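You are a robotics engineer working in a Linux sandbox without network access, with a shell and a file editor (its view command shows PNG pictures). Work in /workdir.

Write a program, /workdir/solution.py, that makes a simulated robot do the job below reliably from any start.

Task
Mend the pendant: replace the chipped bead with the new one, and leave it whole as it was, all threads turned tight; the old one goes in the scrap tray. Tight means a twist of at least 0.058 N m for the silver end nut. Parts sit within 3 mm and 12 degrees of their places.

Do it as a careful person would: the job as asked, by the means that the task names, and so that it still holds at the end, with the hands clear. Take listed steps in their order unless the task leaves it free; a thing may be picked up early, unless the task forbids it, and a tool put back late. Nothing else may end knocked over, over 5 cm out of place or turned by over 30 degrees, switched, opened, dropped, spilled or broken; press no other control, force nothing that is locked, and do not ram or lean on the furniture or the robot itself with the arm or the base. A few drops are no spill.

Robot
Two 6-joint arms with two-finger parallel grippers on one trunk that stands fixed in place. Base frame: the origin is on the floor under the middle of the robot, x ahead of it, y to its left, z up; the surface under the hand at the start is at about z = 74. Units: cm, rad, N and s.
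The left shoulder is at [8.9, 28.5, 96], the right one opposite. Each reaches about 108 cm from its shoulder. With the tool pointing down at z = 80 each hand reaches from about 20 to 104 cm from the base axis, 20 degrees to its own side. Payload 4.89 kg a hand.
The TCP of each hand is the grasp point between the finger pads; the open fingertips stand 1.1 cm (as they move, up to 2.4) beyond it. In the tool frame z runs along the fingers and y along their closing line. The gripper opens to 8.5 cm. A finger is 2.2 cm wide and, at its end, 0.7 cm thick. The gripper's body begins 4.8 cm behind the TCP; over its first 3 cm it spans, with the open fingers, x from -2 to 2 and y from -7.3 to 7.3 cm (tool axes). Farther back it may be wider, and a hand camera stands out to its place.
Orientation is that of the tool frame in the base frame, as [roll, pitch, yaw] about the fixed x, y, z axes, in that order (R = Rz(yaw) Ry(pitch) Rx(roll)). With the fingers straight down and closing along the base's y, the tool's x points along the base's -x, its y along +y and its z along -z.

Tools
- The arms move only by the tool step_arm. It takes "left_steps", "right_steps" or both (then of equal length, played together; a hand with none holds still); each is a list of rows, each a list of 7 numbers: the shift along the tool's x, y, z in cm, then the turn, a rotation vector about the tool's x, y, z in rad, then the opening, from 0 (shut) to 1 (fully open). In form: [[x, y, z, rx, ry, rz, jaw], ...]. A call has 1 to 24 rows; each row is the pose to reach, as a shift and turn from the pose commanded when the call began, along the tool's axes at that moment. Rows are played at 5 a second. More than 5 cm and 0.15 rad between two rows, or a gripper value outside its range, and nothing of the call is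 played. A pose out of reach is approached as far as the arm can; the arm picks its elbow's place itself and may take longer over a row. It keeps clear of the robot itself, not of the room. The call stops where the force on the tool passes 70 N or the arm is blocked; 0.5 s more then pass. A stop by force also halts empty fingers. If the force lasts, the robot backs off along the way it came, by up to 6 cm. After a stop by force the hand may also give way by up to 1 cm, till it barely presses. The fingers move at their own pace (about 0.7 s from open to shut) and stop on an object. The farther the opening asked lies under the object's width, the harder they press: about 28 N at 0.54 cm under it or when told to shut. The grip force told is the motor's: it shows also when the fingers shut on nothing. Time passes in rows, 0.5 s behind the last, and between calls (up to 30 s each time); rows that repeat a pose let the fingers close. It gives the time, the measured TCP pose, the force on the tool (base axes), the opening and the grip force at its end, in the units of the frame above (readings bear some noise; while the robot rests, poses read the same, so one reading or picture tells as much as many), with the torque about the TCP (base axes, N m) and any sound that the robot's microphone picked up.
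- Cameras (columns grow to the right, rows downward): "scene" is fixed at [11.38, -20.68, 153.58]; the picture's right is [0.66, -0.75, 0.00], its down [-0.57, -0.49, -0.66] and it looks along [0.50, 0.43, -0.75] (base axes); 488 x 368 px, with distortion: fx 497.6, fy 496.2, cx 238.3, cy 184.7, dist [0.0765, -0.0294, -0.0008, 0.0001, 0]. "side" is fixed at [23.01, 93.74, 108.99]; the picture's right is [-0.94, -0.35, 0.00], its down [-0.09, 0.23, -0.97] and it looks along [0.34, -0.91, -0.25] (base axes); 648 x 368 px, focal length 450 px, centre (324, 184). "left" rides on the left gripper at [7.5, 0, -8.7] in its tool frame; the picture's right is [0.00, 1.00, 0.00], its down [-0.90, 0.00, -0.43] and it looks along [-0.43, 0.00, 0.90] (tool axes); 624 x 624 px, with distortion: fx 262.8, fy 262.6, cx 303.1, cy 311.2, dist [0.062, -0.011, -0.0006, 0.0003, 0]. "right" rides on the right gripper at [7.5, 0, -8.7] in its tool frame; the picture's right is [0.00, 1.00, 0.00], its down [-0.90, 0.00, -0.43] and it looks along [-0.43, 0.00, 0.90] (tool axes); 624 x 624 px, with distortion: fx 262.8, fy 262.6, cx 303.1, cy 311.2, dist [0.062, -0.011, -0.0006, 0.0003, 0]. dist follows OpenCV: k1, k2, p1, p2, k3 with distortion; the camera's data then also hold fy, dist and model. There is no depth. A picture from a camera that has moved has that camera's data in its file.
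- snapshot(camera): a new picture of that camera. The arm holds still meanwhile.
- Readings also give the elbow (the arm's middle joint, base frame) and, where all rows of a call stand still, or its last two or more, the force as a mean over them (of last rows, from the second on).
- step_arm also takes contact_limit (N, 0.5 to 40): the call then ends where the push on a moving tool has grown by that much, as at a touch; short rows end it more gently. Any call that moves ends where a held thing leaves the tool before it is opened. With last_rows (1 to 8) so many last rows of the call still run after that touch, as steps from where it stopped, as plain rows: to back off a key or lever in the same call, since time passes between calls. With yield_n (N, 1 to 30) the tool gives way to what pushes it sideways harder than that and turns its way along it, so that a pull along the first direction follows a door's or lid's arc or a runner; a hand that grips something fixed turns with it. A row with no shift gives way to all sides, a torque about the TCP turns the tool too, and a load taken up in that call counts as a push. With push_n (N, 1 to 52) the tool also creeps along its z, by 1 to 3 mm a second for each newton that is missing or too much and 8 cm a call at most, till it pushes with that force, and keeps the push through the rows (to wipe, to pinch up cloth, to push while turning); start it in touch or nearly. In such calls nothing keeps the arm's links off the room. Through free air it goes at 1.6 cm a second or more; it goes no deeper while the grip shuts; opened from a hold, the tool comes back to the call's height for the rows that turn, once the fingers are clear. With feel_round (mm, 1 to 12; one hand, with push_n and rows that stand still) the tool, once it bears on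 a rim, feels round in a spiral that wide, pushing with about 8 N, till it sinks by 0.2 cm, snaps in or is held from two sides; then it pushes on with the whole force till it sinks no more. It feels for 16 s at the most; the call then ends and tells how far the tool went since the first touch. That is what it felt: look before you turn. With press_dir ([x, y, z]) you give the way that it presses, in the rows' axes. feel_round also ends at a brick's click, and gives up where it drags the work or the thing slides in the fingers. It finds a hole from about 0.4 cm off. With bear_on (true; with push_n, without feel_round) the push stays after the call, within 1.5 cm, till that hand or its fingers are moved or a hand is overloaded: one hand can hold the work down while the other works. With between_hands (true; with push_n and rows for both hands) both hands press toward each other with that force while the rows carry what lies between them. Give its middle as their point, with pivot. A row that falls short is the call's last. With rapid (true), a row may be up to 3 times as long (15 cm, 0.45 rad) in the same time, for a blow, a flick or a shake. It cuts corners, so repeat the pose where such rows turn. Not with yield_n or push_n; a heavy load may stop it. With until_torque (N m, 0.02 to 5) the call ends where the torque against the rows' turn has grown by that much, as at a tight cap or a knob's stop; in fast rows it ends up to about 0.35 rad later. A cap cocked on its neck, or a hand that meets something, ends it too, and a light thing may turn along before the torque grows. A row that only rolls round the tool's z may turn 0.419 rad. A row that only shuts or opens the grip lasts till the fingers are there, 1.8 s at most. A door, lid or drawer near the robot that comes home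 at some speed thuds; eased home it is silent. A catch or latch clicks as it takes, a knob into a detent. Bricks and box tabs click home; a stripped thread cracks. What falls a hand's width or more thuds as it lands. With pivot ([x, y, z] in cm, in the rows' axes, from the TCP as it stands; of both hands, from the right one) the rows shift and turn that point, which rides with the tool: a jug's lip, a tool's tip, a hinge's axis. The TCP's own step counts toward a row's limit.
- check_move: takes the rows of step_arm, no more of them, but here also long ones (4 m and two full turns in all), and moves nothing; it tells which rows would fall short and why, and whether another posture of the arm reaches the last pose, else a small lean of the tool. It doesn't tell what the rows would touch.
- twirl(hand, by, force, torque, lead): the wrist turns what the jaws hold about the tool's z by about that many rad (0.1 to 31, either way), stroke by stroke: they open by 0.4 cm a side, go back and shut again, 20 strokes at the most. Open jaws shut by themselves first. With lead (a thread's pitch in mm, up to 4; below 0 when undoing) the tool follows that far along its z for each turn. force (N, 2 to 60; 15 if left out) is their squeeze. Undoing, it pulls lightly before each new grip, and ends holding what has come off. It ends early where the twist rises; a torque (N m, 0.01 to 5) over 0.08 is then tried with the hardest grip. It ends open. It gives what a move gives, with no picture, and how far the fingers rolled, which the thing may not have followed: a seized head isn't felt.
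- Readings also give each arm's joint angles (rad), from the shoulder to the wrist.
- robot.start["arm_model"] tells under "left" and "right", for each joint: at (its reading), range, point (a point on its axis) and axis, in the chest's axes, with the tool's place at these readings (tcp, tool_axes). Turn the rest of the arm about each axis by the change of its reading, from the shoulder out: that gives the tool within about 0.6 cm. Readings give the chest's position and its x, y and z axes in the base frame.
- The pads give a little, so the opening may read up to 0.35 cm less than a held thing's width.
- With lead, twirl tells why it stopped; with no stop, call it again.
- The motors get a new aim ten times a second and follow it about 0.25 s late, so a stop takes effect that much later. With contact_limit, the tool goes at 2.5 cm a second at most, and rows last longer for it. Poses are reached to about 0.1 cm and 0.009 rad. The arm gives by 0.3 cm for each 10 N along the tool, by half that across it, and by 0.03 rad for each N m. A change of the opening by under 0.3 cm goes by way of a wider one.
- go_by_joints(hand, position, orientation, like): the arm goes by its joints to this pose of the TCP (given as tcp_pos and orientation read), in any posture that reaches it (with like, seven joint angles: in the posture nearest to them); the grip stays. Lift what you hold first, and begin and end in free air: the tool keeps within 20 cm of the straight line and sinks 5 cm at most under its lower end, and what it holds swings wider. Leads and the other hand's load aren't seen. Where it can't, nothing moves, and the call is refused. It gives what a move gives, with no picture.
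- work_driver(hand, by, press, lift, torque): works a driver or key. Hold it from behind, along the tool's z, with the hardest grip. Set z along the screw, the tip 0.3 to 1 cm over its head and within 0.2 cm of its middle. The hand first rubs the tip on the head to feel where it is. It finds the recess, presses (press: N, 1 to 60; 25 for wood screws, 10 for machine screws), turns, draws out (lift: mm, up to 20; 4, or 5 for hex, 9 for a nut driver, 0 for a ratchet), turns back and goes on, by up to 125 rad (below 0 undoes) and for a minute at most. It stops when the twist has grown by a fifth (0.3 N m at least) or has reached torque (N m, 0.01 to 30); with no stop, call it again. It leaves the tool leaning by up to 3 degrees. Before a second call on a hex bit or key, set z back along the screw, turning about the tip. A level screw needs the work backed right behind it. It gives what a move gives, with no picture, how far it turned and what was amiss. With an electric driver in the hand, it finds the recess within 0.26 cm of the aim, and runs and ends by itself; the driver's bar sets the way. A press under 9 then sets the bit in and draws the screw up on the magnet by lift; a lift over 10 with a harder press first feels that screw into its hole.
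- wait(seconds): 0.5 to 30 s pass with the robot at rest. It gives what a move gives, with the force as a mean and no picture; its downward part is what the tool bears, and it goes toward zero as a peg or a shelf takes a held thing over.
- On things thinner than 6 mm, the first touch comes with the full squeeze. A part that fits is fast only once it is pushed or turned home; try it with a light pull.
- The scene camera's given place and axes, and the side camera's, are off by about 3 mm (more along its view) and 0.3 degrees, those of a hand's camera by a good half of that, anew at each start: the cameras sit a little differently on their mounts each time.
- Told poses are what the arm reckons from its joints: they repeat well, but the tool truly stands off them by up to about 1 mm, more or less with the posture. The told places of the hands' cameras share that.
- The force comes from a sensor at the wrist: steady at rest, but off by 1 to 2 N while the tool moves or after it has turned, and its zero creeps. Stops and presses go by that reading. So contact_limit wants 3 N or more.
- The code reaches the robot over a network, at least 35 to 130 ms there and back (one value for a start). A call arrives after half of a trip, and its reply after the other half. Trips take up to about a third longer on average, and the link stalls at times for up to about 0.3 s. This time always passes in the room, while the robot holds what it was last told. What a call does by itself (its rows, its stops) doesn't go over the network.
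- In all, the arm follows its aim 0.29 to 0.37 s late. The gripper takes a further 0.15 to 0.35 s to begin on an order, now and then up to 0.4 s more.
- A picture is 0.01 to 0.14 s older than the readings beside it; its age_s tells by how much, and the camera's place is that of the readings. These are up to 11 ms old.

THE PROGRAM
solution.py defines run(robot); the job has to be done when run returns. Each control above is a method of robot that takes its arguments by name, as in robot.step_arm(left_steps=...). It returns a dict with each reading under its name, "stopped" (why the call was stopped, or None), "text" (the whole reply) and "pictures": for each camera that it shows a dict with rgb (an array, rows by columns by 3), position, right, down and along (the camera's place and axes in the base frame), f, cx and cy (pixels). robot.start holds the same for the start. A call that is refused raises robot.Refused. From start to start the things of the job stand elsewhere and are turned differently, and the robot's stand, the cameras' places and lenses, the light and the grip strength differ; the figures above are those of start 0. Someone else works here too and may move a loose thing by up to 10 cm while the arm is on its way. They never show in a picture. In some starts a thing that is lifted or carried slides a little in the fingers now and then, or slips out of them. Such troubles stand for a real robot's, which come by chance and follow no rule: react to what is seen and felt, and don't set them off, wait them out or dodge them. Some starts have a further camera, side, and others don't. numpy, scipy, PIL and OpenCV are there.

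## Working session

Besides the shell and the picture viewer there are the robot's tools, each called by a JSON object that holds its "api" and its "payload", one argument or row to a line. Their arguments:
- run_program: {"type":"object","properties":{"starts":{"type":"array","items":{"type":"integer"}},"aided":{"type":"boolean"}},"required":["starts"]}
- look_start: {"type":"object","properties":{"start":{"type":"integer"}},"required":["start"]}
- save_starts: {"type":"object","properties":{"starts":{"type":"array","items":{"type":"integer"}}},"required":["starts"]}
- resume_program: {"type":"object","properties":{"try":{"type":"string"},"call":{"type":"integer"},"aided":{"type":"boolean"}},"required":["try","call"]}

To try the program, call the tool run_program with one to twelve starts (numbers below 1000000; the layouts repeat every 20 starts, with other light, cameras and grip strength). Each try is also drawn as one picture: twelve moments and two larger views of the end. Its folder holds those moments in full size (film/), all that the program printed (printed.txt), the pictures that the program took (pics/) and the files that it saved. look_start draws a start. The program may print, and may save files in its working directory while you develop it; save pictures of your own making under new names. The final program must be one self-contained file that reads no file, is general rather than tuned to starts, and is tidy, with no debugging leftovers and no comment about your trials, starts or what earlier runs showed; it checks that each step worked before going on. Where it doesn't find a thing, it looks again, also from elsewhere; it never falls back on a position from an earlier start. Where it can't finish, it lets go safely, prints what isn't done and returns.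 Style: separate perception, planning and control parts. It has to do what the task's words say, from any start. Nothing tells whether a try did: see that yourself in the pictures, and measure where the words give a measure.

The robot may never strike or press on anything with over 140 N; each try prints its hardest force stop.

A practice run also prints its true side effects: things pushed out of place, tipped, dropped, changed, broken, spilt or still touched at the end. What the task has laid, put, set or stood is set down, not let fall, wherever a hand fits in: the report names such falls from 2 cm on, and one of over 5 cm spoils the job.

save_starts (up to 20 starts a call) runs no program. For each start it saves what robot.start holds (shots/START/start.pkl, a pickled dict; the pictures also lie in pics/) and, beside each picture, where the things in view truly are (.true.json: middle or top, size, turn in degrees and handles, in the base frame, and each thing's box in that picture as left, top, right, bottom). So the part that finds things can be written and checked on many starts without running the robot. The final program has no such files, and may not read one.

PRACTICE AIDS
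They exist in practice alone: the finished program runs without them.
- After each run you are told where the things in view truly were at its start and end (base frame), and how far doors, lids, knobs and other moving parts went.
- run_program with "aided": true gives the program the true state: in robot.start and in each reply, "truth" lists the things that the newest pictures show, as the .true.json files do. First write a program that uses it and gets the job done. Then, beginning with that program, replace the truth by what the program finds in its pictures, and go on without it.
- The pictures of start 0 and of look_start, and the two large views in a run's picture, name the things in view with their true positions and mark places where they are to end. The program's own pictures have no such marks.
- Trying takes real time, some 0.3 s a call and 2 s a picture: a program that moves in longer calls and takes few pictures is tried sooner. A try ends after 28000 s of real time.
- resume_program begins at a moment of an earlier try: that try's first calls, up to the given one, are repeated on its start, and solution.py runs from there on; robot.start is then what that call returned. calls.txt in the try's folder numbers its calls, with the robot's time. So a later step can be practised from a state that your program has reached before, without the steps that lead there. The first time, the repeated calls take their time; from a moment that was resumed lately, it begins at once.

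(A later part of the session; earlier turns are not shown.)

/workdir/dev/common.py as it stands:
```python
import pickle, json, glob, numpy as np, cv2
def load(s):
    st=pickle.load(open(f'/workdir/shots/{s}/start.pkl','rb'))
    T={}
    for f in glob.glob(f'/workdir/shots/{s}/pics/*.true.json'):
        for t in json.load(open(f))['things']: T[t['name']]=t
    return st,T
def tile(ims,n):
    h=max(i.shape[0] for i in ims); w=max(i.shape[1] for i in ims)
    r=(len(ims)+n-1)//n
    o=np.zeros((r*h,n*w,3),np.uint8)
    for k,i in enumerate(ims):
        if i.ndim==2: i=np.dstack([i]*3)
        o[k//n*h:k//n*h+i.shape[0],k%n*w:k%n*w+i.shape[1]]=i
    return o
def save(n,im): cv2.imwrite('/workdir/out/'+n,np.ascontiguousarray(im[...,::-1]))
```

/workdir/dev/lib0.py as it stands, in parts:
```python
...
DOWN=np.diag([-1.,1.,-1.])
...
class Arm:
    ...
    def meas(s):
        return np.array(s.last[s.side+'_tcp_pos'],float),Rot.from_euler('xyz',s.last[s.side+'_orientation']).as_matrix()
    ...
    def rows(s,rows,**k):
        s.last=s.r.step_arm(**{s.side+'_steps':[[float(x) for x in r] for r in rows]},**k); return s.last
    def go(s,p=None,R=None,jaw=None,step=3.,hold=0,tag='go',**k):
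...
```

View /workdir/out/a.png

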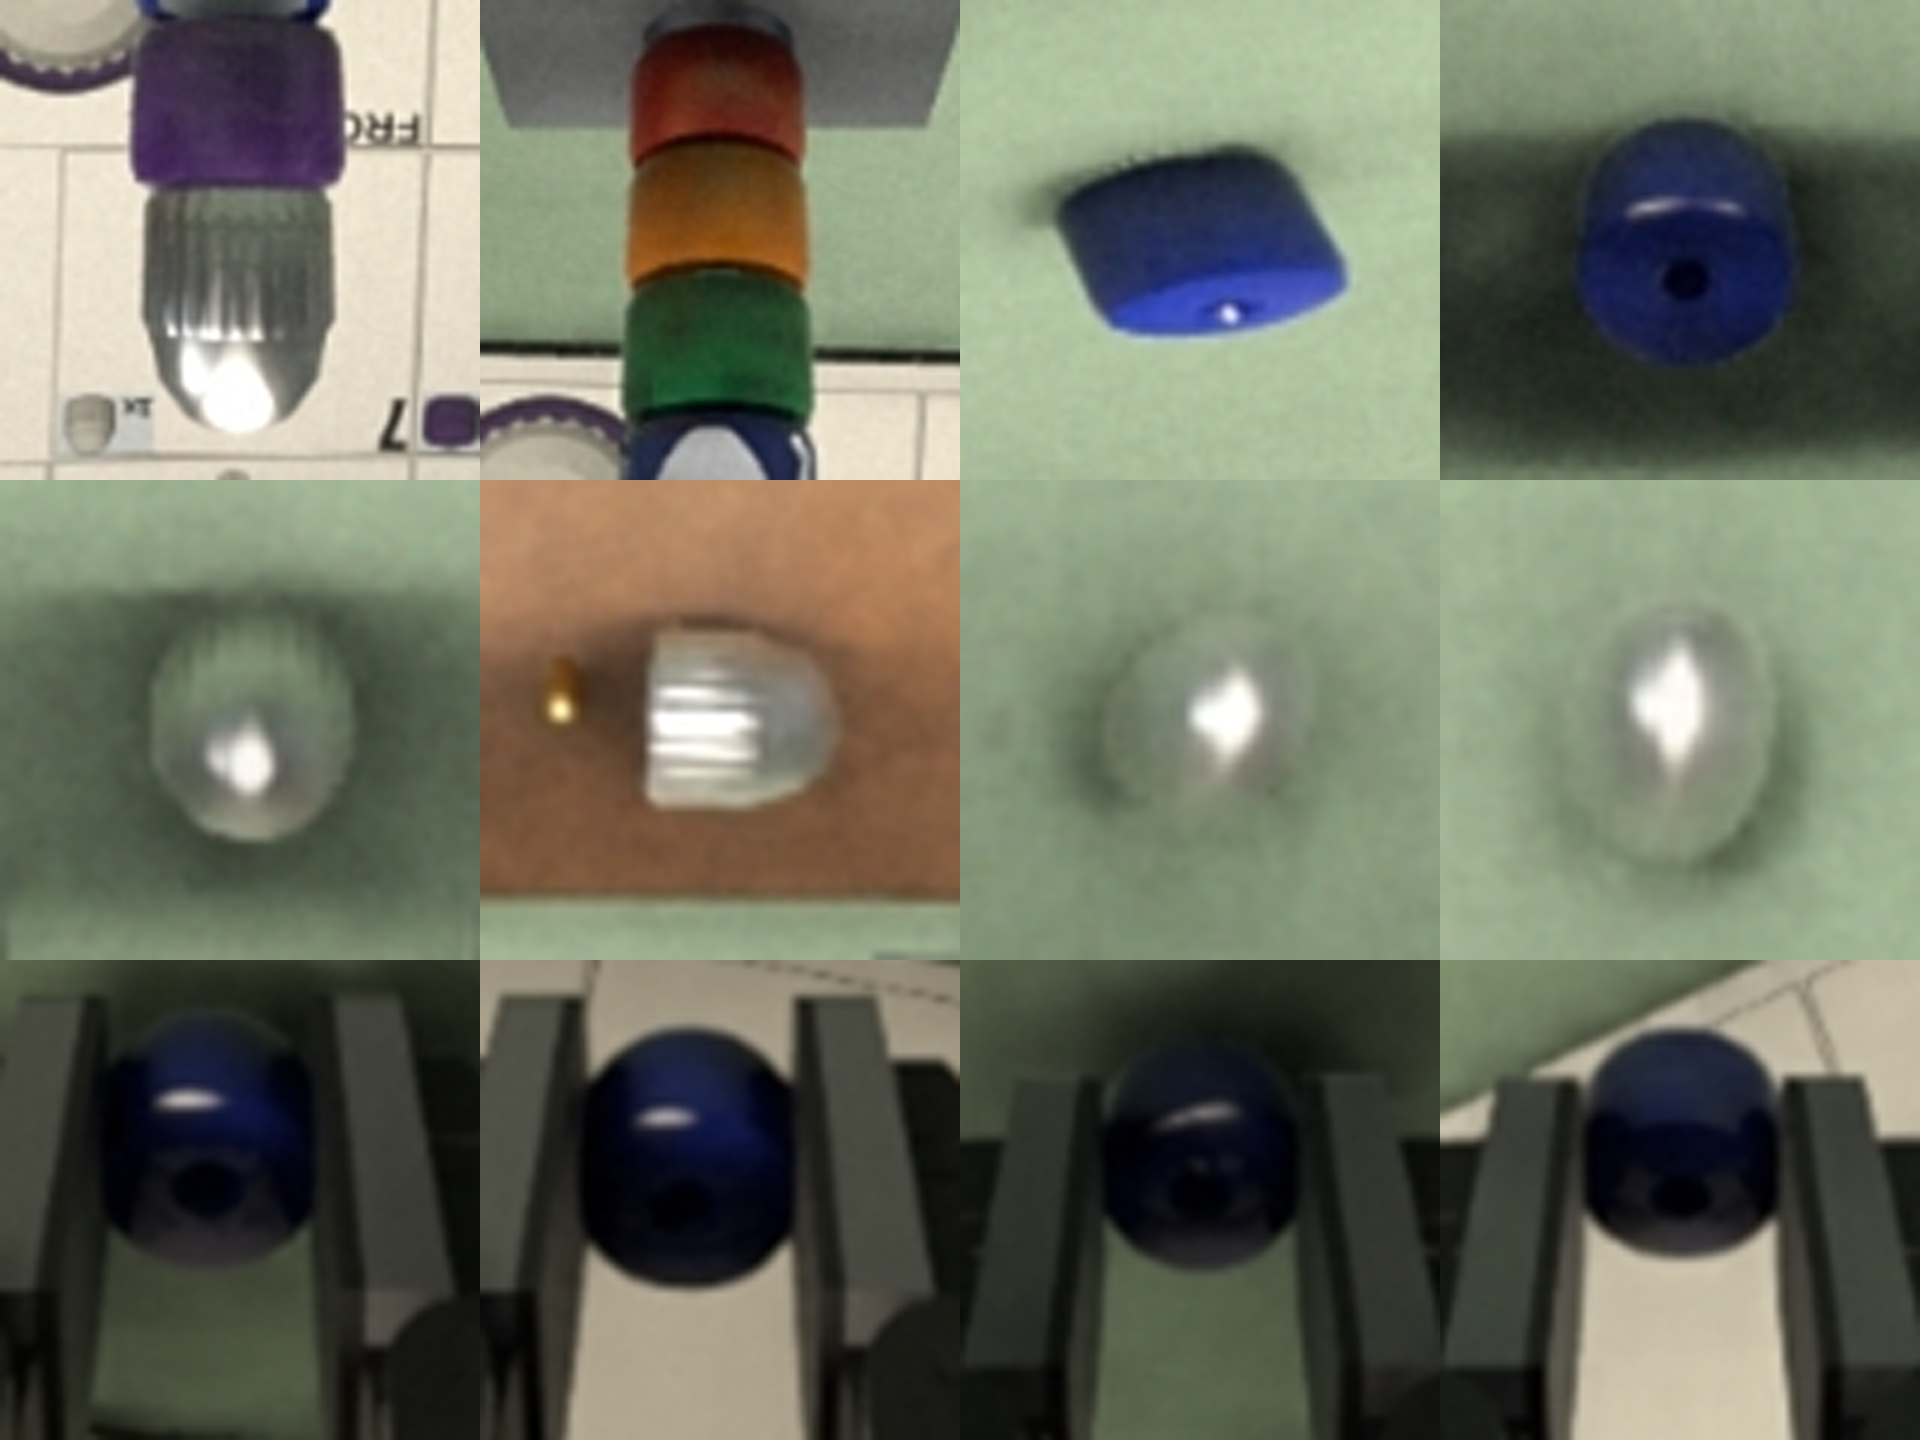

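```bash
cd /workdir/dev; cat >> common.py <<'E'
def pk(run,n):
    r=pickle.load(open(glob.glob(f'/workdir/runs/{run}/{n}.pkl')[0],'rb'))
    return list(r['pictures'].values())[0],{t['name']:t for t in r.get('truth',[])}
def runs(*pre): 
    import os
    return [os.path.basename(d) for p in pre for d in sorted(glob.glob(f'/workdir/runs/{p}_*'),key=lambda d:int(d.split('start')[1]))]
E
cat > t5.py <<'E'
from common import *
def proj(p,P):
    d=np.array(P)-p['position']; q=np.array([d@p['right'],d@p['down'],d@p['along']]); x,y=q[:2]/q[2]; r=x*x+y*y; k=1+p['dist'][0]*r+p['dist'][1]*r*r
    return int(round(p['cx']+p['f']*x*k)),int(round(p['cy']+p['fy']*y*k))
ims=[]
for r in runs('009','010'):
    p,T=pk(r,'s0'); im=cv2.GaussianBlur(p['rgb'].astype(np.float32),(0,0),1.)
    L=np.log(im+8); a=L[...,0]-L[...,1]; b=L[...,2]-L[...,1]
    m=(a<-.04)&(b<-.04)&(im[...,1]>60); m[335:]=0
    a0,b0,g0=np.median(a[m]),np.median(b[m]),np.median(L[...,1][m]); a-=a0;b-=b0
    def at(n,dz=0,dx=0):
        if n not in T: return ''
        u,v=proj(p,np.array(T[n]['centre'])+[dx,0,dz])
        if not(0<=u<624 and 0<=v<624): return ''
        return '%s %.2f %.2f %.1f|'%(n[:3],a[v,u],b[v,u],L[v,u,1]-g0)
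    print(r[9:],'%.2f %.2f %3.0f sd %.3f %.3f'%(a0,b0,np.exp(g0),a[m].std(),b[m].std()),at('new bead',.6,-.5),at('purple bead',.3,-.85),at('scrap tray'),at('bead board',0,1),at('silver end nut',.6,-.3))
    if len(ims)<9: ims.append(np.clip(np.dstack([128+a*500,128+(L[...,1]-g0)*100,128+b*500]),0,255).astype(np.uint8)[:400])
save('a.png',tile(ims,3))
E
python3 t5.py
```

```text
1 -0.14 -0.21 141 sd 0.012 0.014 new 0.11 0.41 -0.4| pur 0.13 0.28 -0.5| scr 0.93 0.10 -0.8| bea 0.45 -0.12 -0.5| sil 0.07 0.08 -0.3|
2 -0.11 -0.23 181 sd 0.008 0.010 new 0.08 0.40 -0.3| pur 0.11 0.20 0.2| scr 0.80 0.12 -0.6| bea 0.43 -0.12 -0.5| sil 0.07 0.08 -0.3|
3 -0.14 -0.16 154 sd 0.012 0.013 new -0.15 1.09 -1.3| pur 0.09 0.14 -0.3| scr 0.81 0.12 -0.5| bea 0.41 -0.10 -0.5| sil 0.14 0.15 0.4|
4 -0.09 -0.21 198 sd 0.006 0.008 new 0.06 0.53 -0.5| pur 0.16 0.29 -0.4| scr 0.77 0.10 -0.8| bea 0.42 -0.13 -0.5| sil 0.08 0.12 -0.3|
5 -0.09 -0.23 165 sd 0.007 0.011 new 0.08 0.45 -0.2| pur 0.18 0.34 -0.7| scr 0.74 0.12 -0.7| bea 0.44 -0.12 -0.5| sil 0.11 0.16 -0.1|
6 -0.12 -0.17 177 sd 0.010 0.012 new 0.11 0.39 -0.2| pur 0.18 0.34 -0.6| scr 0.74 0.12 -0.6| bea 0.45 -0.16 -0.5| sil 0.10 0.16 0.0|
7 -0.05 -0.23 191 sd 0.006 0.010 new 0.07 0.47 -0.3| pur 0.11 0.24 -0.0| scr 0.78 0.11 -0.5| bea 0.42 -0.12 -0.5| sil 0.10 0.14 -0.2|
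8 -0.12 -0.21 159 sd 0.011 0.013 new 0.10 0.44 -0.1| pur 0.14 0.27 -0.3| scr 0.80 0.10 -0.5| bea 0.44 -0.10 -0.5| sil 0.11 0.13 -0.1|
9 -0.12 -0.21 156 sd 0.012 0.013 new 0.12 0.35 0.0| pur 0.18 0.29 -0.4| scr 0.75 0.12 -0.4| bea 0.42 -0.11 -0.5| sil 0.12 0.18 0.4|
10 -0.19 -0.18 161 sd 0.016 0.014 new -0.05 0.65 -0.7| pur 0.14 0.28 -0.2| scr 0.76 0.13 -0.6| bea 0.43 -0.11 -0.5| sil 0.06 0.11 -0.4|
11 -0.12 -0.20 194 sd 0.010 0.012 new 0.03 0.74 -0.7| pur 0.22 0.40 -0.6| scr 0.80 0.10 -0.6| bea 0.44 -0.12 -0.5| sil 0.12 0.18 0.2|
12 -0.13 -0.17 177 sd 0.009 0.012 new 0.10 0.44 -0.1| pur 0.19 0.34 -0.6| scr 0.64 0.12 -0.5| bea 0.43 -0.11 -0.5| sil 0.11 0.15 -0.1|
13 -0.07 -0.24 164 sd 0.007 0.010 new 0.02 0.84 -0.6| pur 0.22 0.38 -0.8| scr 0.84 0.12 -0.6| bea 0.44 -0.13 -0.5| sil 0.11 0.16 -0.0|
14 -0.12 -0.19 158 sd 0.010 0.013 new -0.06 0.84 -0.8| pur 0.14 0.26 -0.2| scr 0.81 0.12 -0.5| bea 0.43 -0.12 -0.5| sil 0.08 0.11 -0.2|
15 -0.14 -0.23 172 sd 0.011 0.015 new -0.03 0.72 -0.8| pur 0.11 0.25 -0.4| scr 0.76 0.11 -0.9| bea 0.42 -0.15 -0.5| sil 0.07 0.08 -0.4|
16 -0.11 -0.21 182 sd 0.008 0.013 new 0.06 0.50 -0.6| pur 0.14 0.27 -0.2| scr 0.86 0.10 -0.6| bea 0.42 -0.12 -0.5| sil 0.08 0.12 -0.2|
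22 -0.10 -0.25 154 sd 0.008 0.009 new 0.08 0.53 -0.3| pur 0.21 0.40 -0.7| scr 0.85 0.12 -0.6| bea 0.43 -0.11 -0.5| sil 0.10 0.15 -0.1|
26 -0.07 -0.27 146 sd 0.009 0.010 new 0.03 0.80 -1.2| pur 0.07 0.09 -0.3| scr 0.76 0.13 -0.6| bea 0.44 -0.11 -0.5| sil 0.14 0.14 0.1|
```

View /workdir/out/a.png

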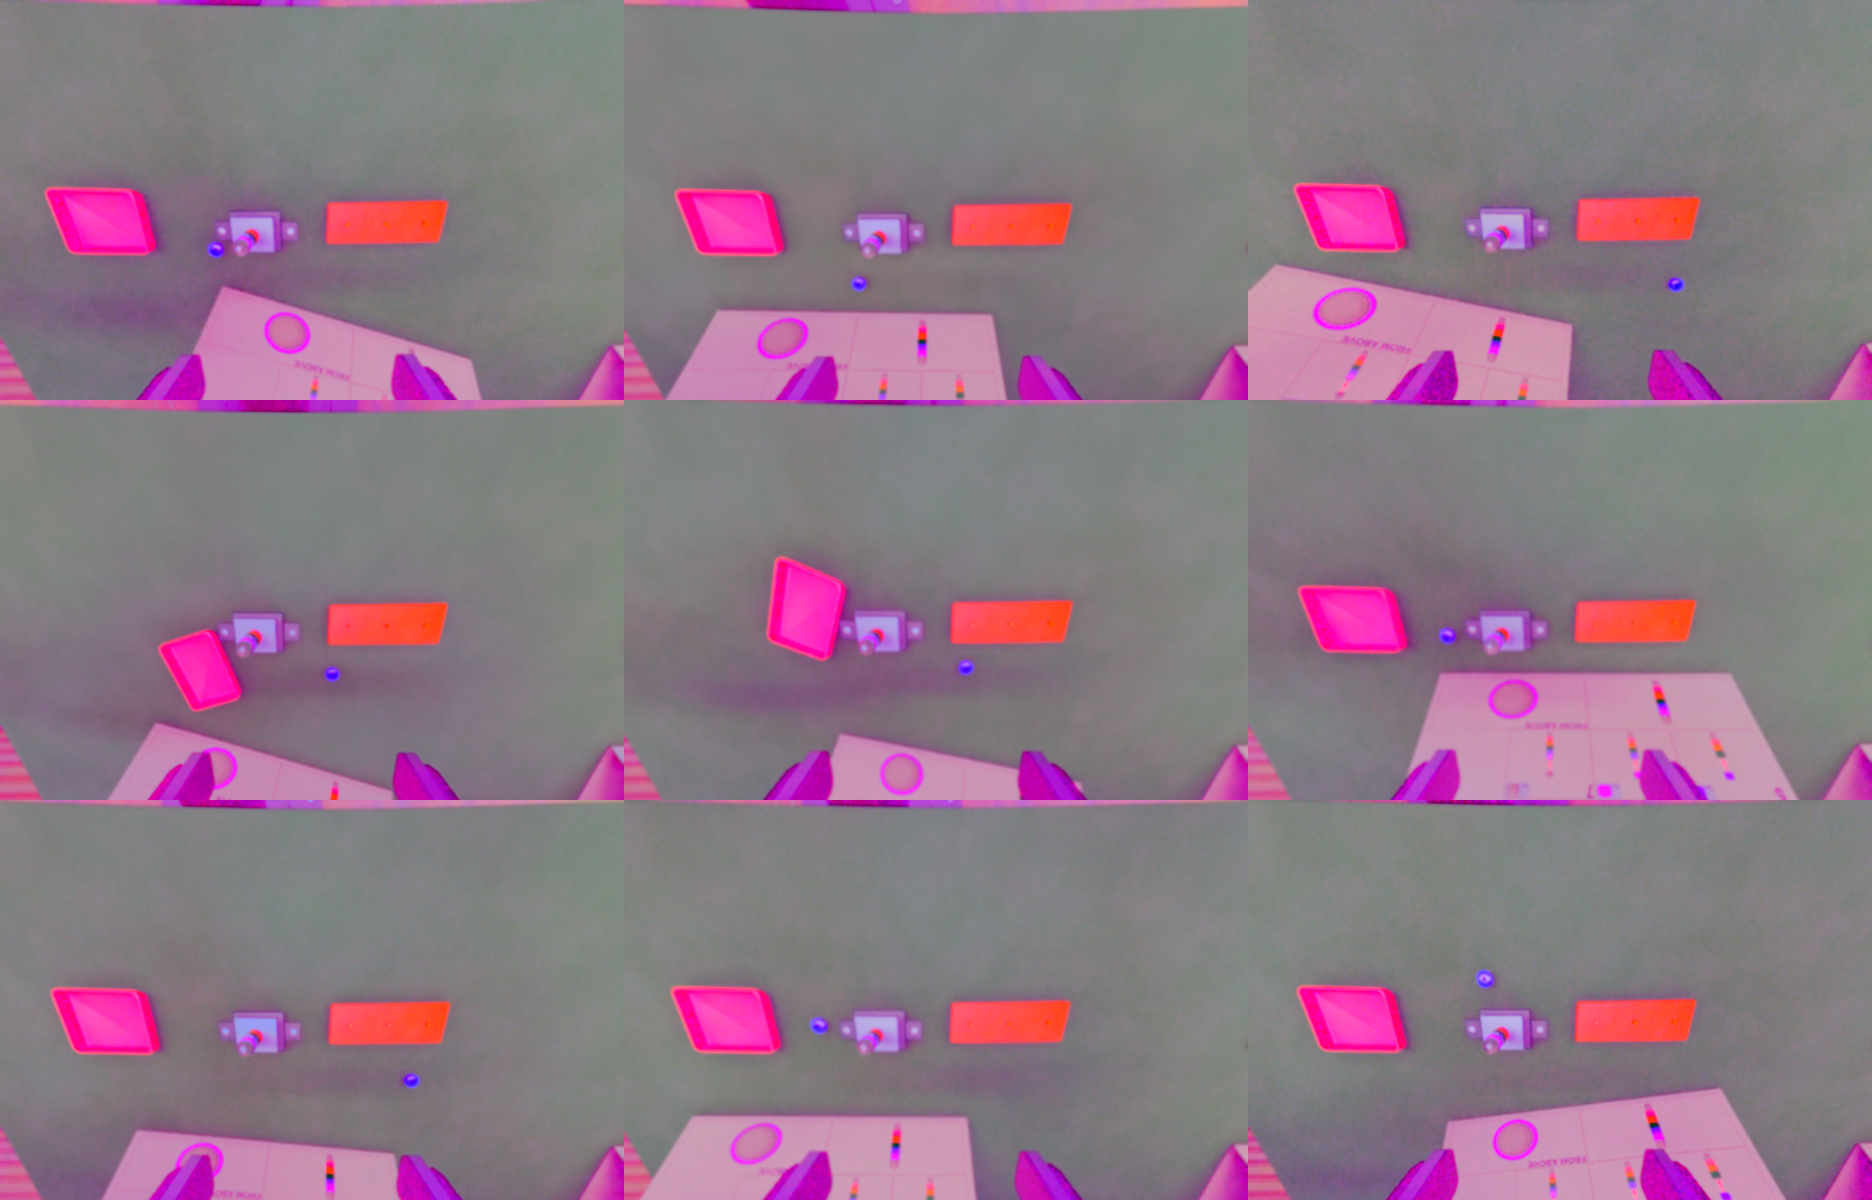

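```bash
cd /workdir/dev; cat > per.py <<'E'
import cv2
import numpy as np
from scipy import optimize
from scipy.spatial.transform import Rotation
UP = np.array([0.0, 0.0, 1.0])
def rounded(radius, half_height, corner):
    turn = np.linspace(0, np.pi / 2, 7)
    top = np.c_[radius - corner + corner * np.cos(turn), half_height - corner + corner * np.sin(turn)]
    return np.r_[top, top * [1, -1]]
def domed(radius, half_height, shoulder, dr):
    turn = np.linspace(0, np.pi / 2, 12)
    dome = np.c_[dr * np.cos(turn), shoulder + (half_height - shoulder) * np.sin(turn)]
    return np.r_[dome, [[radius, shoulder], [radius, .05 - half_height], [radius - .05, -half_height]]]
BEAD = rounded(0.9, 0.65, 0.28)
NUT = domed(0.75, 0.85, 0.05, .7)
def unit(v):
    return v / np.maximum(np.linalg.norm(v, axis=-1, keepdims=True), 1e-9)
class View:
    def __init__(self, picture, shift=(0, 0, 0)):
        self.axes = np.array([picture[k] for k in ("right", "down", "along")], float)
        self.told = np.array(picture["position"], float)
        self.mount(shift)
        self.focal = np.array([picture["f"], picture.get("fy", picture["f"])])
        self.middle = np.array([picture["cx"], picture["cy"]])
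        self.dist = np.array(picture.get("dist", np.zeros(5)), float)
        self.rgb = picture["rgb"]
        rgb = cv2.GaussianBlur(picture["rgb"].astype(np.float32), (0, 0), 0.7)
        self.tone = np.sqrt(rgb + 4)
    def mount(self, shift):
        self.eye = self.told + np.asarray(shift) @ self.axes
    def project(self, points):
        q = (points - self.eye) @ self.axes.T
        x, y = np.moveaxis(np.clip(q[..., :2] / np.maximum(q[..., 2:], 1e-3), -1.5, 1.5), -1, 0)
        k1, k2, p1, p2, k3 = self.dist
        r2 = x * x + y * y
        k = 1 + r2 * (k1 + r2 * (k2 + r2 * k3))
        bent = np.stack([x * k + 2 * p1 * x * y + p2 * (r2 + 2 * x * x), y * k + 2 * p2 * x * y + p1 * (r2 + 2 * y * y)], -1)
        return bent * self.focal + self.middle
    def sample(self, image, points):
        px = self.project(points).astype(np.float32)
        flat = px.reshape(-1, 2)
        grid = np.resize(flat, (len(flat) // 256 + 1, 256, 2))
        values = cv2.remap(image, grid, None, cv2.INTER_LINEAR, borderMode=cv2.BORDER_REPLICATE)
        return values.reshape((-1,) + image.shape[2:])[:len(flat)].reshape(px.shape[:-1] + image.shape[2:])
def outline(view, profile, centres, axes, count=40):
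    centres, axes = centres[..., None, :], axes[..., None, :]
    distance = np.linalg.norm(centres - view.eye, axis=-1, keepdims=True)
    ray = (centres - view.eye) / distance
    across = unit(np.cross(view.axes[1], ray))
    turn = np.linspace(0, 2 * np.pi, count, endpoint=False)[:, None]
    outward = np.cos(turn) * across + np.sin(turn) * np.cross(ray, across)
    normal = outward - 0.9 / distance * ray
    along = np.sum(normal * axes, -1, keepdims=True)
    radial = normal - along * axes
    reach = np.linalg.norm(radial, axis=-1, keepdims=True) * profile[:, 0] + along * profile[:, 1]
    corner = profile[np.argmax(reach, -1)]
    return centres + corner[..., :1] * unit(radial) + corner[..., 1:] * axes, outward * distance / view.focal[0]
def edges(view, points, pixel, width=1.0, sat=1.5):
    step = np.linalg.norm(view.sample(view.tone, points + width * pixel) - view.sample(view.tone, points - width * pixel), axis=-1)
    return step / (step + sat)
def stack_score(view, foot, width=1.0, BEAD=BEAD, NUT=NUT, z0=4.54, zn=11.24):
    pts, px = outline(view, BEAD, foot + np.outer(z0 + 1.3 * np.arange(5), UP), UP)
    w = np.clip(.5 - unit(px)[..., 2] * 6, 0, 1)
    p2, x2 = outline(view, NUT, foot + zn * UP, UP)
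    return (np.sum(edges(view, pts, px, width) * w) + edges(view, p2, x2, width).sum()) / (w.sum() + 40)
def draw(view, pts, c, h=60, z=4):
    u, v = np.round(view.project(c)).astype(int)
    im = cv2.resize(np.pad(view.rgb, ((h, h), (h, h), (0, 0)))[v:v + 2 * h, u:u + 2 * h], None, fx=z, fy=z, interpolation=cv2.INTER_CUBIC)
    for q in view.project(pts).reshape(-1, 2):
        cv2.circle(im, tuple(np.round((q - [u - h, v - h] + .5) * z - .5).astype(int).tolist()), 1, (255, 255, 0), -1)
    return im
E
cat > t6.py <<'E'
from common import *
from per import *
import time
ims=[];D=[]
for r in runs('009','010'):
    V=[View(pk(r,n)[0]) for n in ('p0','p1','p2','s0')]; T=pk(r,'s0')[1]
    c=np.r_[T['purple bead']['centre'][:2],74]
    def cost(x,w):
        for v in V: v.mount(x[2:])
        return -np.mean([stack_score(v,c+[x[0],x[1],0],w) for v in V])+.02*np.sum(x[2:]**2)
    x=np.zeros(5); t=time.time()
    for w in (4,2,1):
        o=optimize.minimize(cost,x,args=(w,),method='Nelder-Mead',options=dict(initial_simplex=np.r_[[x],x+np.eye(5)*.05*w],xatol=.003,fatol=1e-5)); x=o.x
    cost(x,1); v=V[0]
    g=v.rgb.astype(float).sum(2)
    tipc=np.mean([np.sum(np.arange(325,355)*(d:=np.maximum(-np.diff(g[325:356,u0:u0+6].mean(1))-5,0))**2)/np.sum(d**2)+.5 for u0 in (267,335)])
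    prof=np.diff(g[345:349,250:360].mean(0)); 
    l=np.maximum(prof[20:38]-8,0)**2; rr=np.maximum(-prof[72:90]-8,0)**2
    mid=(np.sum(np.arange(270,288)*l)/l.sum()+np.sum(np.arange(322,340)*rr)/rr.sum())/2+.5
    Rt=v.axes.T@np.array([[0,1,0],[-.9032,0,-.4293],[-.4293,0,.9032]])
    pred=v.project(v.told+Rt@(np.array([1.1,0,2.35])-[7.5,0,-8.7]))
    print(r[9:],np.round(x,2),'%.3f %.1fs'%(-o.fun,time.time()-t),'tip resid',np.round([mid,tipc]-pred,1),'raw',np.round([mid,tipc],1))
    D.append((V,c+[x[0],x[1],0]))
    if len(ims)<8:
        f=D[-1][1]; pts,px=outline(v,BEAD,f+np.outer(4.54+1.3*np.arange(5),UP),UP)
        ims.append(draw(v,np.r_[pts[unit(px)[...,2]<.05],outline(v,NUT,f+11.24*UP,UP)[0]],f+8.6*UP,40,6))
save('a.png',tile(ims,4))
E
python3 t6.py
```

```text
1 [-0.03 -0.02  0.25 -0.11  0.  ] 0.567 2.5s tip resid [0.4 2.6] raw [298.3 337.5]
2 [-0.01  0.07 -0.01 -0.21 -0.15] 0.602 2.2s tip resid [0.3 1.5] raw [303.6 338.1]
3 [-0.06  0.11 -0.04  0.2   0.08] 0.601 1.9s tip resid [0.5 4.8] raw [304.4 333.5]
4 [-0.07 -0.06 -0.01 -0.09 -0.21] 0.624 4.9s tip resid [0.1 2.6] raw [303.3 336.6]
5 [ 0.07  0.09  0.2   0.45 -0.51] 0.490 4.7s tip resid [ 2.1 11.6] raw [301.3 334.4]
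6 [ 0.06 -0.3  -0.1   0.23 -0.52] 0.542 5.3s tip resid [-2.1  5.6] raw [303.1 332.7]
7 [-0.01  0.04 -0.06 -0.1  -0.1 ] 0.602 4.6s tip resid [0.1 3.9] raw [304.5 338.4]
8 [ 0.09 -0.    0.18  0.03 -0.15] 0.572 3.3s tip resid [0.4 3.1] raw [299.8 334.9]
9 [-0.03  0.1   0.12  0.17  0.05] 0.627 3.8s tip resid [0.5 3.4] raw [301.  332.7]
10 [ 0.05  0.02 -0.12 -0.06 -0.1 ] 0.584 2.1s tip resid [-0.6  3.4] raw [305.1 337.1]
11 [0.11 0.08 0.06 0.15 0.16] 0.640 2.3s tip resid [0.8 2.6] raw [302.5 332.2]
12 [-0.08  0.2   0.    0.45 -0.47] 0.529 3.4s tip resid [ 2.3 10.7] raw [305.4 333.6]
13 [-0.09 -0.07  0.12 -0.03  0.2 ] 0.570 5.4s tip resid [0.7 3.2] raw [301.2 336.8]
14 [ 0.01  0.08  0.08 -0.13 -0.03] 0.620 2.2s tip resid [1.  2.1] raw [302.5 337.2]
15 [ 0.06 -0.01  0.18  0.27 -0.16] 0.529 3.9s tip resid [ 0.6 13.9] raw [300.  340.7]
16 [ 0.01  0.1  -0.04  0.26 -0.34] 0.513 4.5s tip resid [ 1.1 13. ] raw [305.  339.8]
22 [ 0.03  0.02  0.22 -0.03  0.14] 0.602 6.1s tip resid [0.2 2.3] raw [298.6 335.8]
26 [-0.09 -0.06 -0.03  0.23  0.42] 0.618 4.0s tip resid [0.5 3.1] raw [304.3 331.6]
```

View /workdir/out/a.png

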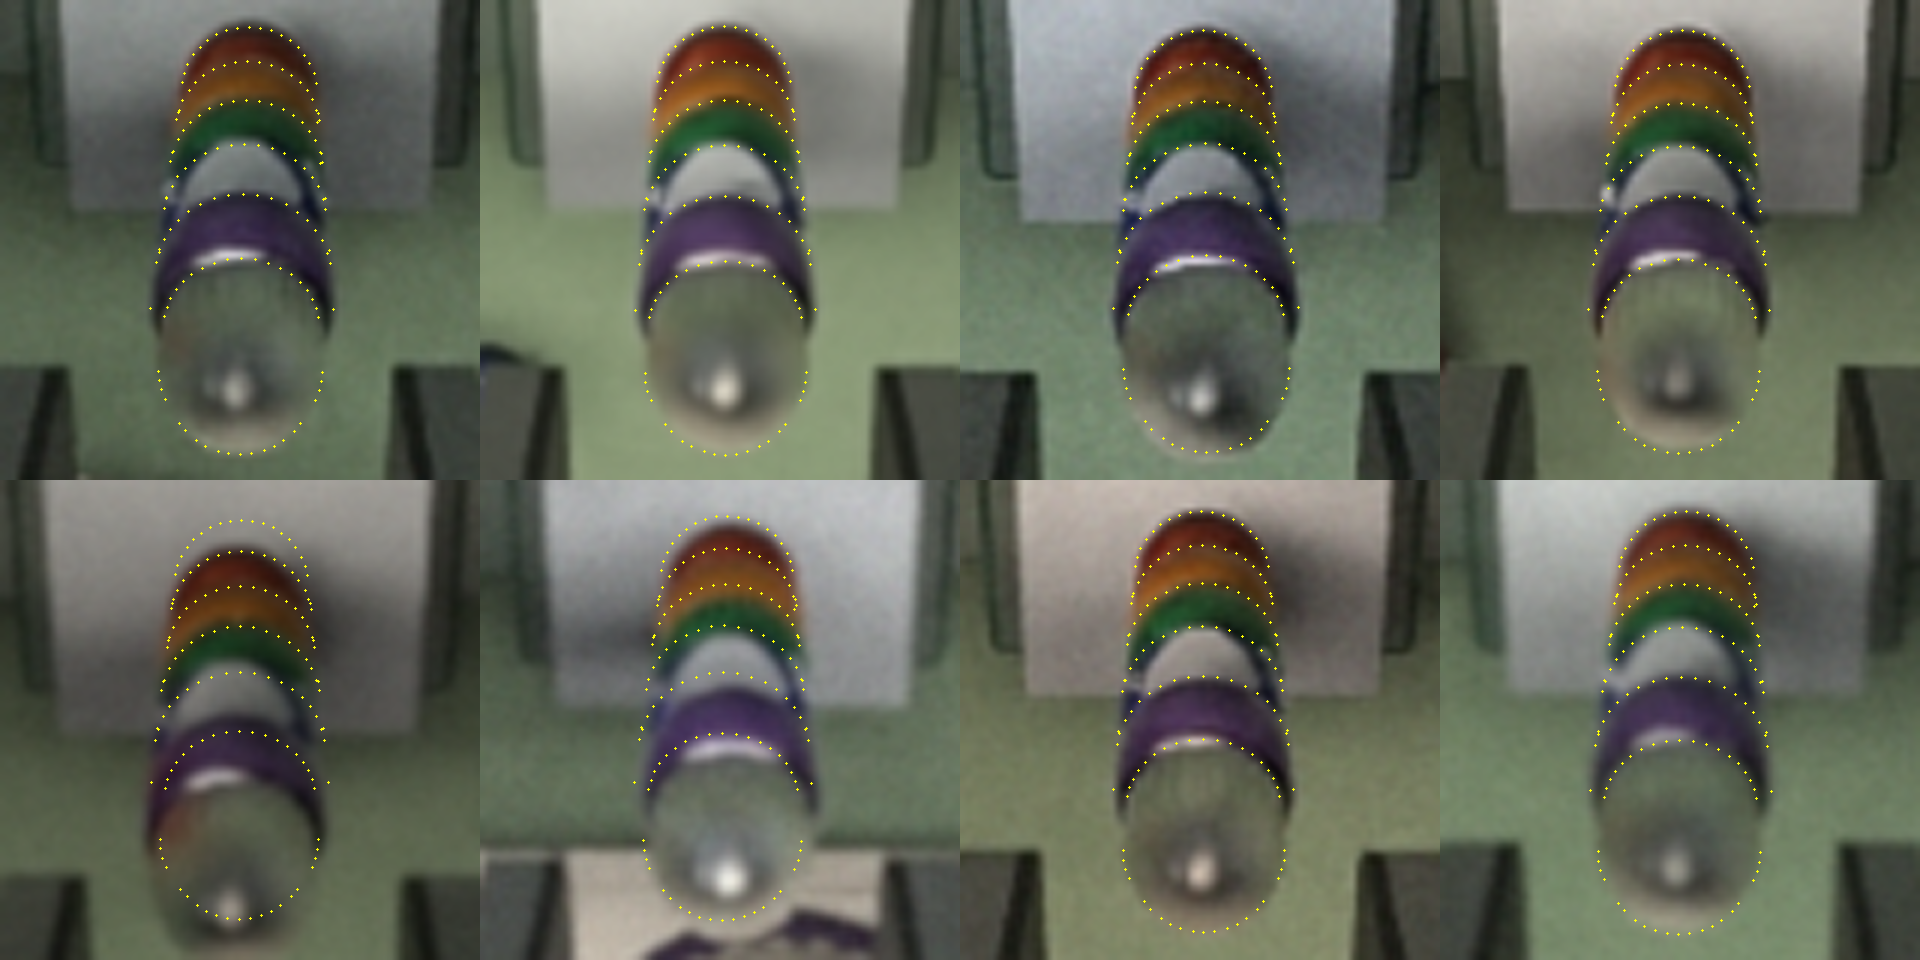

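```bash
cd /workdir/dev; cat >> per.py <<'E'
def grid(reach, step):
    t = np.arange(-reach, reach + step / 2, step)
    x, y = np.meshgrid(t, t, indexing="ij")
    return np.stack([x, y, 0 * x], -1).reshape(-1, 3)
def stack_outline(view, foot, BEAD=BEAD, NUT=NUT, z0=4.54, zn=11.24, ks=(0,1,2,4)):
    pts, px = outline(view, BEAD, foot + np.outer(z0 + 1.3 * np.array(ks), UP), UP)
    m = unit(px)[..., 2] < .03
    p2, x2 = outline(view, NUT, foot + zn * UP, UP)
    return np.r_[pts[m], p2], np.r_[px[m], x2]
def slide(view, fn, c, stages):
    for reach, step, w in stages:
        pts, px = fn(view, c); g = grid(reach, step)
        s = edges(view, pts + g[:, None], px, w).mean(-1); c = c + g[s.argmax()]
    return c, s.max()
E
cat > t7.py <<'E'
from common import *
from per import *
D=[];res=[]
for r in runs('009','010'):
    V=[View(pk(r,n)[0]) for n in ('p0','p1','p2')]; T=pk(r,'s0')[1]
    c=np.r_[T['purple bead']['centre'][:2],74]
    A=[slide(v,stack_outline,c,[(.8,.05,1.5),(.06,.01,1)]) for v in V]
    M=[];y=[]
    for v,(a,s) in zip(V,A):
        D.append((v,a))
        m=a+8.5*UP; ray=unit(m-v.eye); Pm=np.eye(3)-np.outer(ray,ray)
        M.append(np.c_[Pm[:,:2],-Pm@v.axes[:2].T]); y.append(Pm@(a-c))
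    x,rs=np.linalg.lstsq(np.vstack(M),np.concatenate(y))[:2]
    v=View(pk(r,'p0')[0],[*x[2:],0])
    g=v.rgb.astype(float).sum(2)
    tipc=np.mean([np.sum(np.arange(325,355)*(d:=np.maximum(-np.diff(g[325:356,u0:u0+6].mean(1))-5,0))**2)/np.sum(d**2)+.5 for u0 in (267,335)])
    prof=np.diff(g[345:349,250:360].mean(0)); 
    l=np.maximum(prof[20:38]-8,0)**2; rr=np.maximum(-prof[72:90]-8,0)**2
    mid=(np.sum(np.arange(270,288)*l)/l.sum()+np.sum(np.arange(322,340)*rr)/rr.sum())/2+.5
    Rt=v.axes.T@np.array([[0,1,0],[-.9032,0,-.4293],[-.4293,0,.9032]])
    pred=v.project(v.told+Rt@(np.array([1.1,0,2.35])-[7.5,0,-8.7]))
    be=[]
    for i in range(3):
        p,T=pk(r,'b%d'%i); vb=View(p,[*x[2:],0]); b=np.array(T['new bead']['centre']); b[2]=74.65
        be.append(slide(vb,lambda v,c:outline(v,BEAD,c,UP),b,[(.6,.05,1.5),(.06,.01,1)])[0]-b)
    print(r[9:],np.round(x,2),np.round(np.sqrt(rs),2),np.round([s for a,s in A],2),'tip resid',np.round([mid,tipc]-pred,1),'bead',np.round(np.mean(be,0)[:2]-x[:2],2))
    res.append([mid,tipc]-pred)
print(np.mean(res,0),np.std(res,0))
def sc(q):
    B=rounded(q[0],.65,q[1]); N=domed(q[2],q[3],q[4],q[5])
    return -np.mean([slide(v,lambda v,c:stack_outline(v,c,B,N,4.54,q[6]),a,[(.04,.02,1)])[1] for v,a in D[::2]])
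q=np.array([.9,.28,.75,.85,.05,.7,11.24]); print(sc(q))
o=optimize.minimize(sc,q,method='Nelder-Mead',options=dict(initial_simplex=np.r_[[q],q+np.eye(7)*.04],maxfev=400)); print(np.round(o.x,3),o.fun)
E
python3 t7.py
```

```text
1 [-0.02 -0.02  0.24 -0.1 ] [0.01] [0.55 0.58 0.57] tip resid [0.3 2.8] bead [0.46 0.2 ]
2 [-0.02  0.06 -0.02 -0.21] [0.03] [0.59 0.6  0.62] tip resid [0.1 1.2] bead [-0.04  0.03]
3 [-0.06  0.13 -0.03  0.19] [0.02] [0.61 0.6  0.61] tip resid [0.8 4.8] bead [ 0.03 -0.03]
4 [-0.06 -0.06 -0.01 -0.09] [0.01] [0.58 0.61 0.66] tip resid [0.  2.2] bead [-0.01  0.03]
5 [ 0.08  0.01  0.14 -0.  ] [0.01] [0.51 0.56 0.53] tip resid [1.1 1.8] bead [-0.02  0.  ]
6 [0.03 0.   0.1  0.04] [0.02] [0.58 0.59 0.58] tip resid [2.1 0.9] bead [0.04 0.06]
7 [-0.02  0.05 -0.06 -0.11] [0.] [0.59 0.6  0.61] tip resid [0.3 3.4] bead [ 0.01 -0.03]
8 [0.08 0.01 0.19 0.02] [0.01] [0.54 0.57 0.59] tip resid [0.6 2.7] bead [ 0.01 -0.  ]
9 [-0.03  0.09  0.11  0.17] [0.01] [0.61 0.63 0.65] tip resid [0.3 3.5] bead [-0.01  0.03]
10 [ 0.04  0.02 -0.12 -0.07] [0.02] [0.56 0.6  0.59] tip resid [-0.5  3.1] bead [ 0.03 -0.03]
11 [0.1  0.07 0.04 0.16] [0.04] [0.64 0.65 0.66] tip resid [0.4 2.9] bead [-0.05  0.02]
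12 [ 0.01 -0.01 -0.11  0.12] [0.03] [0.6  0.66 0.59] tip resid [-0.1  3.4] bead [-0.   -0.01]
13 [-0.06 -0.05  0.13 -0.01] [0.] [0.56 0.57 0.59] tip resid [0.8 3.9] bead [0.04 0.02]
14 [ 0.    0.07  0.06 -0.13] [0.02] [0.62 0.61 0.64] tip resid [0.7 2. ] bead [-0.02  0.02]
15 [ 0.04 -0.04  0.18 -0.18] [0.03] [0.61 0.57 0.6 ] tip resid [0.5 4.3] bead [0.09 0.01]
16 [-0.03  0.05 -0.05 -0.22] [0.01] [0.59 0.56 0.58] tip resid [0.7 2.6] bead [ 0.   -0.02]
22 [ 0.02  0.05  0.24 -0.02] [0.07] [0.6  0.6  0.62] tip resid [0.5 2.8] bead [0.05 0.02]
26 [-0.1  -0.02 -0.    0.23] [0.05] [0.64 0.63 0.6 ] tip resid [1.1 3.8] bead [ 0.06 -0.01]
[0.53927767 2.90170861] [0.55908349 1.00178841]
-0.59767187
[ 0.879  0.299  0.739  0.829  0.075  0.726 11.238] -0.5993071794509888
```

```bash
cd /workdir; cat dev/lib0.py > solution.py; cat >> solution.py <<'E'
def run(robot):
    L=Arm(robot,'left'); L.show=lambda tag='':None
    c=np.array([45,10,95.]); L.go(c,DOWN)
    def e(): return ' '.join('%3d'%x for x in np.round((L.meas()[0]-c)*100))
    for ax in (0,1):
        out=[]
        for d in [.04,.08,.12,.16,.2,.16,.12,.08,.04,0,-.04,-.08]:
            L.go(c+np.eye(3)[ax]*d); out.append('%d:%s'%(d*100,e()))
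        print('|'.join(out))
    for mode in (0,1,2):
        out=[]
        for a in np.arange(6)*1.05:
            d=np.array([np.cos(a),np.sin(a),0])*4
            L.go(c+d+[0,0,1]); L.go(c+[0,0,1])
            if mode==0: L.go(c,step=.5)
            elif mode==1: L.go(c,step=.5,hold=10)
            else:
                L.go(c,step=.5); L.rows([[r*(-1)**i,r*(-1)**i,0,0,0,0,1] for i,r in enumerate(np.linspace(.25,0,11)) for k in (0,1)])
            out.append(e())
        print(mode,'|'.join(out))
E
```

```text
(no output)
```

{"api": "run_program", "payload": {
  "starts": [4,10]
}}

```text
start 4: the program ran to its end; ended at 129 s after 85 calls; force stops 0; side effects: none; picture: runs/011_start4/film.png
truly, at the start (base frame, cm): red bead middle [46.0, 1.0, 78.5], turned -90.0 degrees; orange bead middle [46.0, 1.0, 79.8], turned -90.0 degrees; green bead middle [46.0, 1.0, 81.1], turned -90.0 degrees; new bead middle [51.8, 11.3, 74.6], turned 2.0 degrees; purple bead middle [46.0, 1.0, 83.7], turned -90.0 degrees; silver end nut middle [46.0, 1.0, 85.2], turned -90.0 degrees; chipped bead middle [46.0, 1.0, 82.4], turned -90.0 degrees; barp scrap top [51.4, -7.3, 74.4], turned 17.0 degrees; scrap tray middle [51.4, -7.3, 75.1], turned 17.0 degrees; bead board middle [45.0, 18.0, 75.0], turned -90.0 degrees; leaflet middle [76.2, 0.2, 87.3], turned -110.0 degrees
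truly, at the end (base frame, cm): red bead middle [46.0, 1.0, 78.5], turned -90.0 degrees; orange bead middle [46.0, 1.0, 79.8], turned -90.0 degrees; green bead middle [46.0, 1.0, 81.1], turned -90.0 degrees; new bead middle [51.8, 11.3, 74.6], turned 2.0 degrees; purple bead middle [46.0, 1.0, 83.7], turned -90.0 degrees; silver end nut middle [46.0, 1.0, 85.2], turned -90.0 degrees; chipped bead middle [46.0, 1.0, 82.4], turned -90.0 degrees; barp scrap top [51.4, -7.3, 74.4], turned 17.0 degrees; bead board middle [45.0, 18.0, 75.0], turned -90.0 degrees; scrap tray middle [51.4, -7.3, 75.1], turned 17.0 degrees; leaflet middle [76.2, 0.2, 87.3], turned -110.0 degrees
4:  7 -10  -1|8:  7  -9  -1|12: 15  -2   0|16: 12  -4   1|20: 21   2   2|16: 13  -2   2|12: 15  -1   2|8:  5  -6   0|4:  7  -5  -1|0: -2  -2   0|-4: -1  -2  -1|-8:-10  -7  -1
4: -1  -2  -1|8: -1  -2  -1|12:  5  12  -3|16:  5  12  -3|20: -2  22  -2|16:  2   8  -2|12:  2   8  -2|8:  2   8  -2|4: -3  -5  -2|0: -2  -4  -2|-4: -2  -4  -2|-8:  2 -10  -4
0   4  -2  -1| -1  -6   2| -2  -1   5|  0  -4   3|  0  -2   2|  1  -5   3
1  -4  -8   2|  2  -2  -1|  1  -7   3|  2  -5  -2|  1  -2   0| -4  -4   1
2   1  -5  -2|  0  -8  -1|  3  -9   1| -4  -2   1|  0  -3  -1|  4  -3   1

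start 10: the program ran to its end; ended at 125 s after 85 calls; force stops 0; side effects: none; picture: runs/011_start10/film.png
truly, at the start (base frame, cm): red bead middle [51.0, 1.0, 78.5], turned -90.0 degrees; orange bead middle [51.0, 1.0, 79.8], turned -90.0 degrees; green bead middle [51.0, 1.0, 81.1], turned -90.0 degrees; new bead middle [44.0, 1.7, 74.6], turned -76.0 degrees; purple bead middle [51.0, 1.0, 83.7], turned -90.0 degrees; silver end nut middle [51.0, 1.0, 85.2], turned -90.0 degrees; chipped bead middle [51.0, 1.0, 82.4], turned -90.0 degrees; barp scrap top [50.0, -18.0, 74.4], turned -90.0 degrees; bead board middle [50.0, 18.0, 75.0], turned -90.0 degrees; leaflet middle [74.2, -5.6, 87.3], turned -95.0 degrees; scrap tray middle [50.0, -18.0, 75.1], turned -90.0 degrees
truly, at the end (base frame, cm): red bead middle [51.0, 1.0, 78.5], turned -90.0 degrees; orange bead middle [51.0, 1.0, 79.8], turned -90.0 degrees; green bead middle [51.0, 1.0, 81.1], turned -90.0 degrees; new bead middle [44.0, 1.7, 74.6], turned -76.0 degrees; purple bead middle [51.0, 1.0, 83.7], turned -90.0 degrees; silver end nut middle [51.0, 1.0, 85.2], turned -90.0 degrees; chipped bead middle [51.0, 1.0, 82.4], turned -90.0 degrees; barp scrap top [50.0, -18.0, 74.4], turned -90.0 degrees; bead board middle [50.0, 18.0, 75.0], turned -90.0 degrees; leaflet middle [74.2, -5.6, 87.3], turned -95.0 degrees; scrap tray middle [50.0, -18.0, 75.1], turned -90.0 degrees
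4: -2  -1   0|8:  5  -8  -1|12: 13   1   1|16: 13   1   1|20: 13   1   1|16: 13   1   1|12: 13   1   1|8: 13   1   1|4: -1  -2  -1|0:  0  -2  -1|-4:  0  -2  -1|-8:  0  -2  -1
4:  0  -2  -1|8:  0  -2  -1|12: -2  13   0|16: -3  13   0|20: -3  12  -1|16: -3  12   0|12: -3  13   0|8: -3  12   0|4: -4   1  -2|0: -3   2  -1|-4: -3   2  -1|-8: -3 -13   1
0  -4   3   3|  1  -2  -1| -3  -2   5| -6   3   4| -2   0   2| -3  -3   3
1  -1  -7   1| -3  -1   3| -1   1  -1|  3   1   2| -4  -3   5|  1  -4   2
2   2  -6   3|  2  -8   2| -5  -2   1| -3   0   4|  1  -7   1| -3   2   0
```

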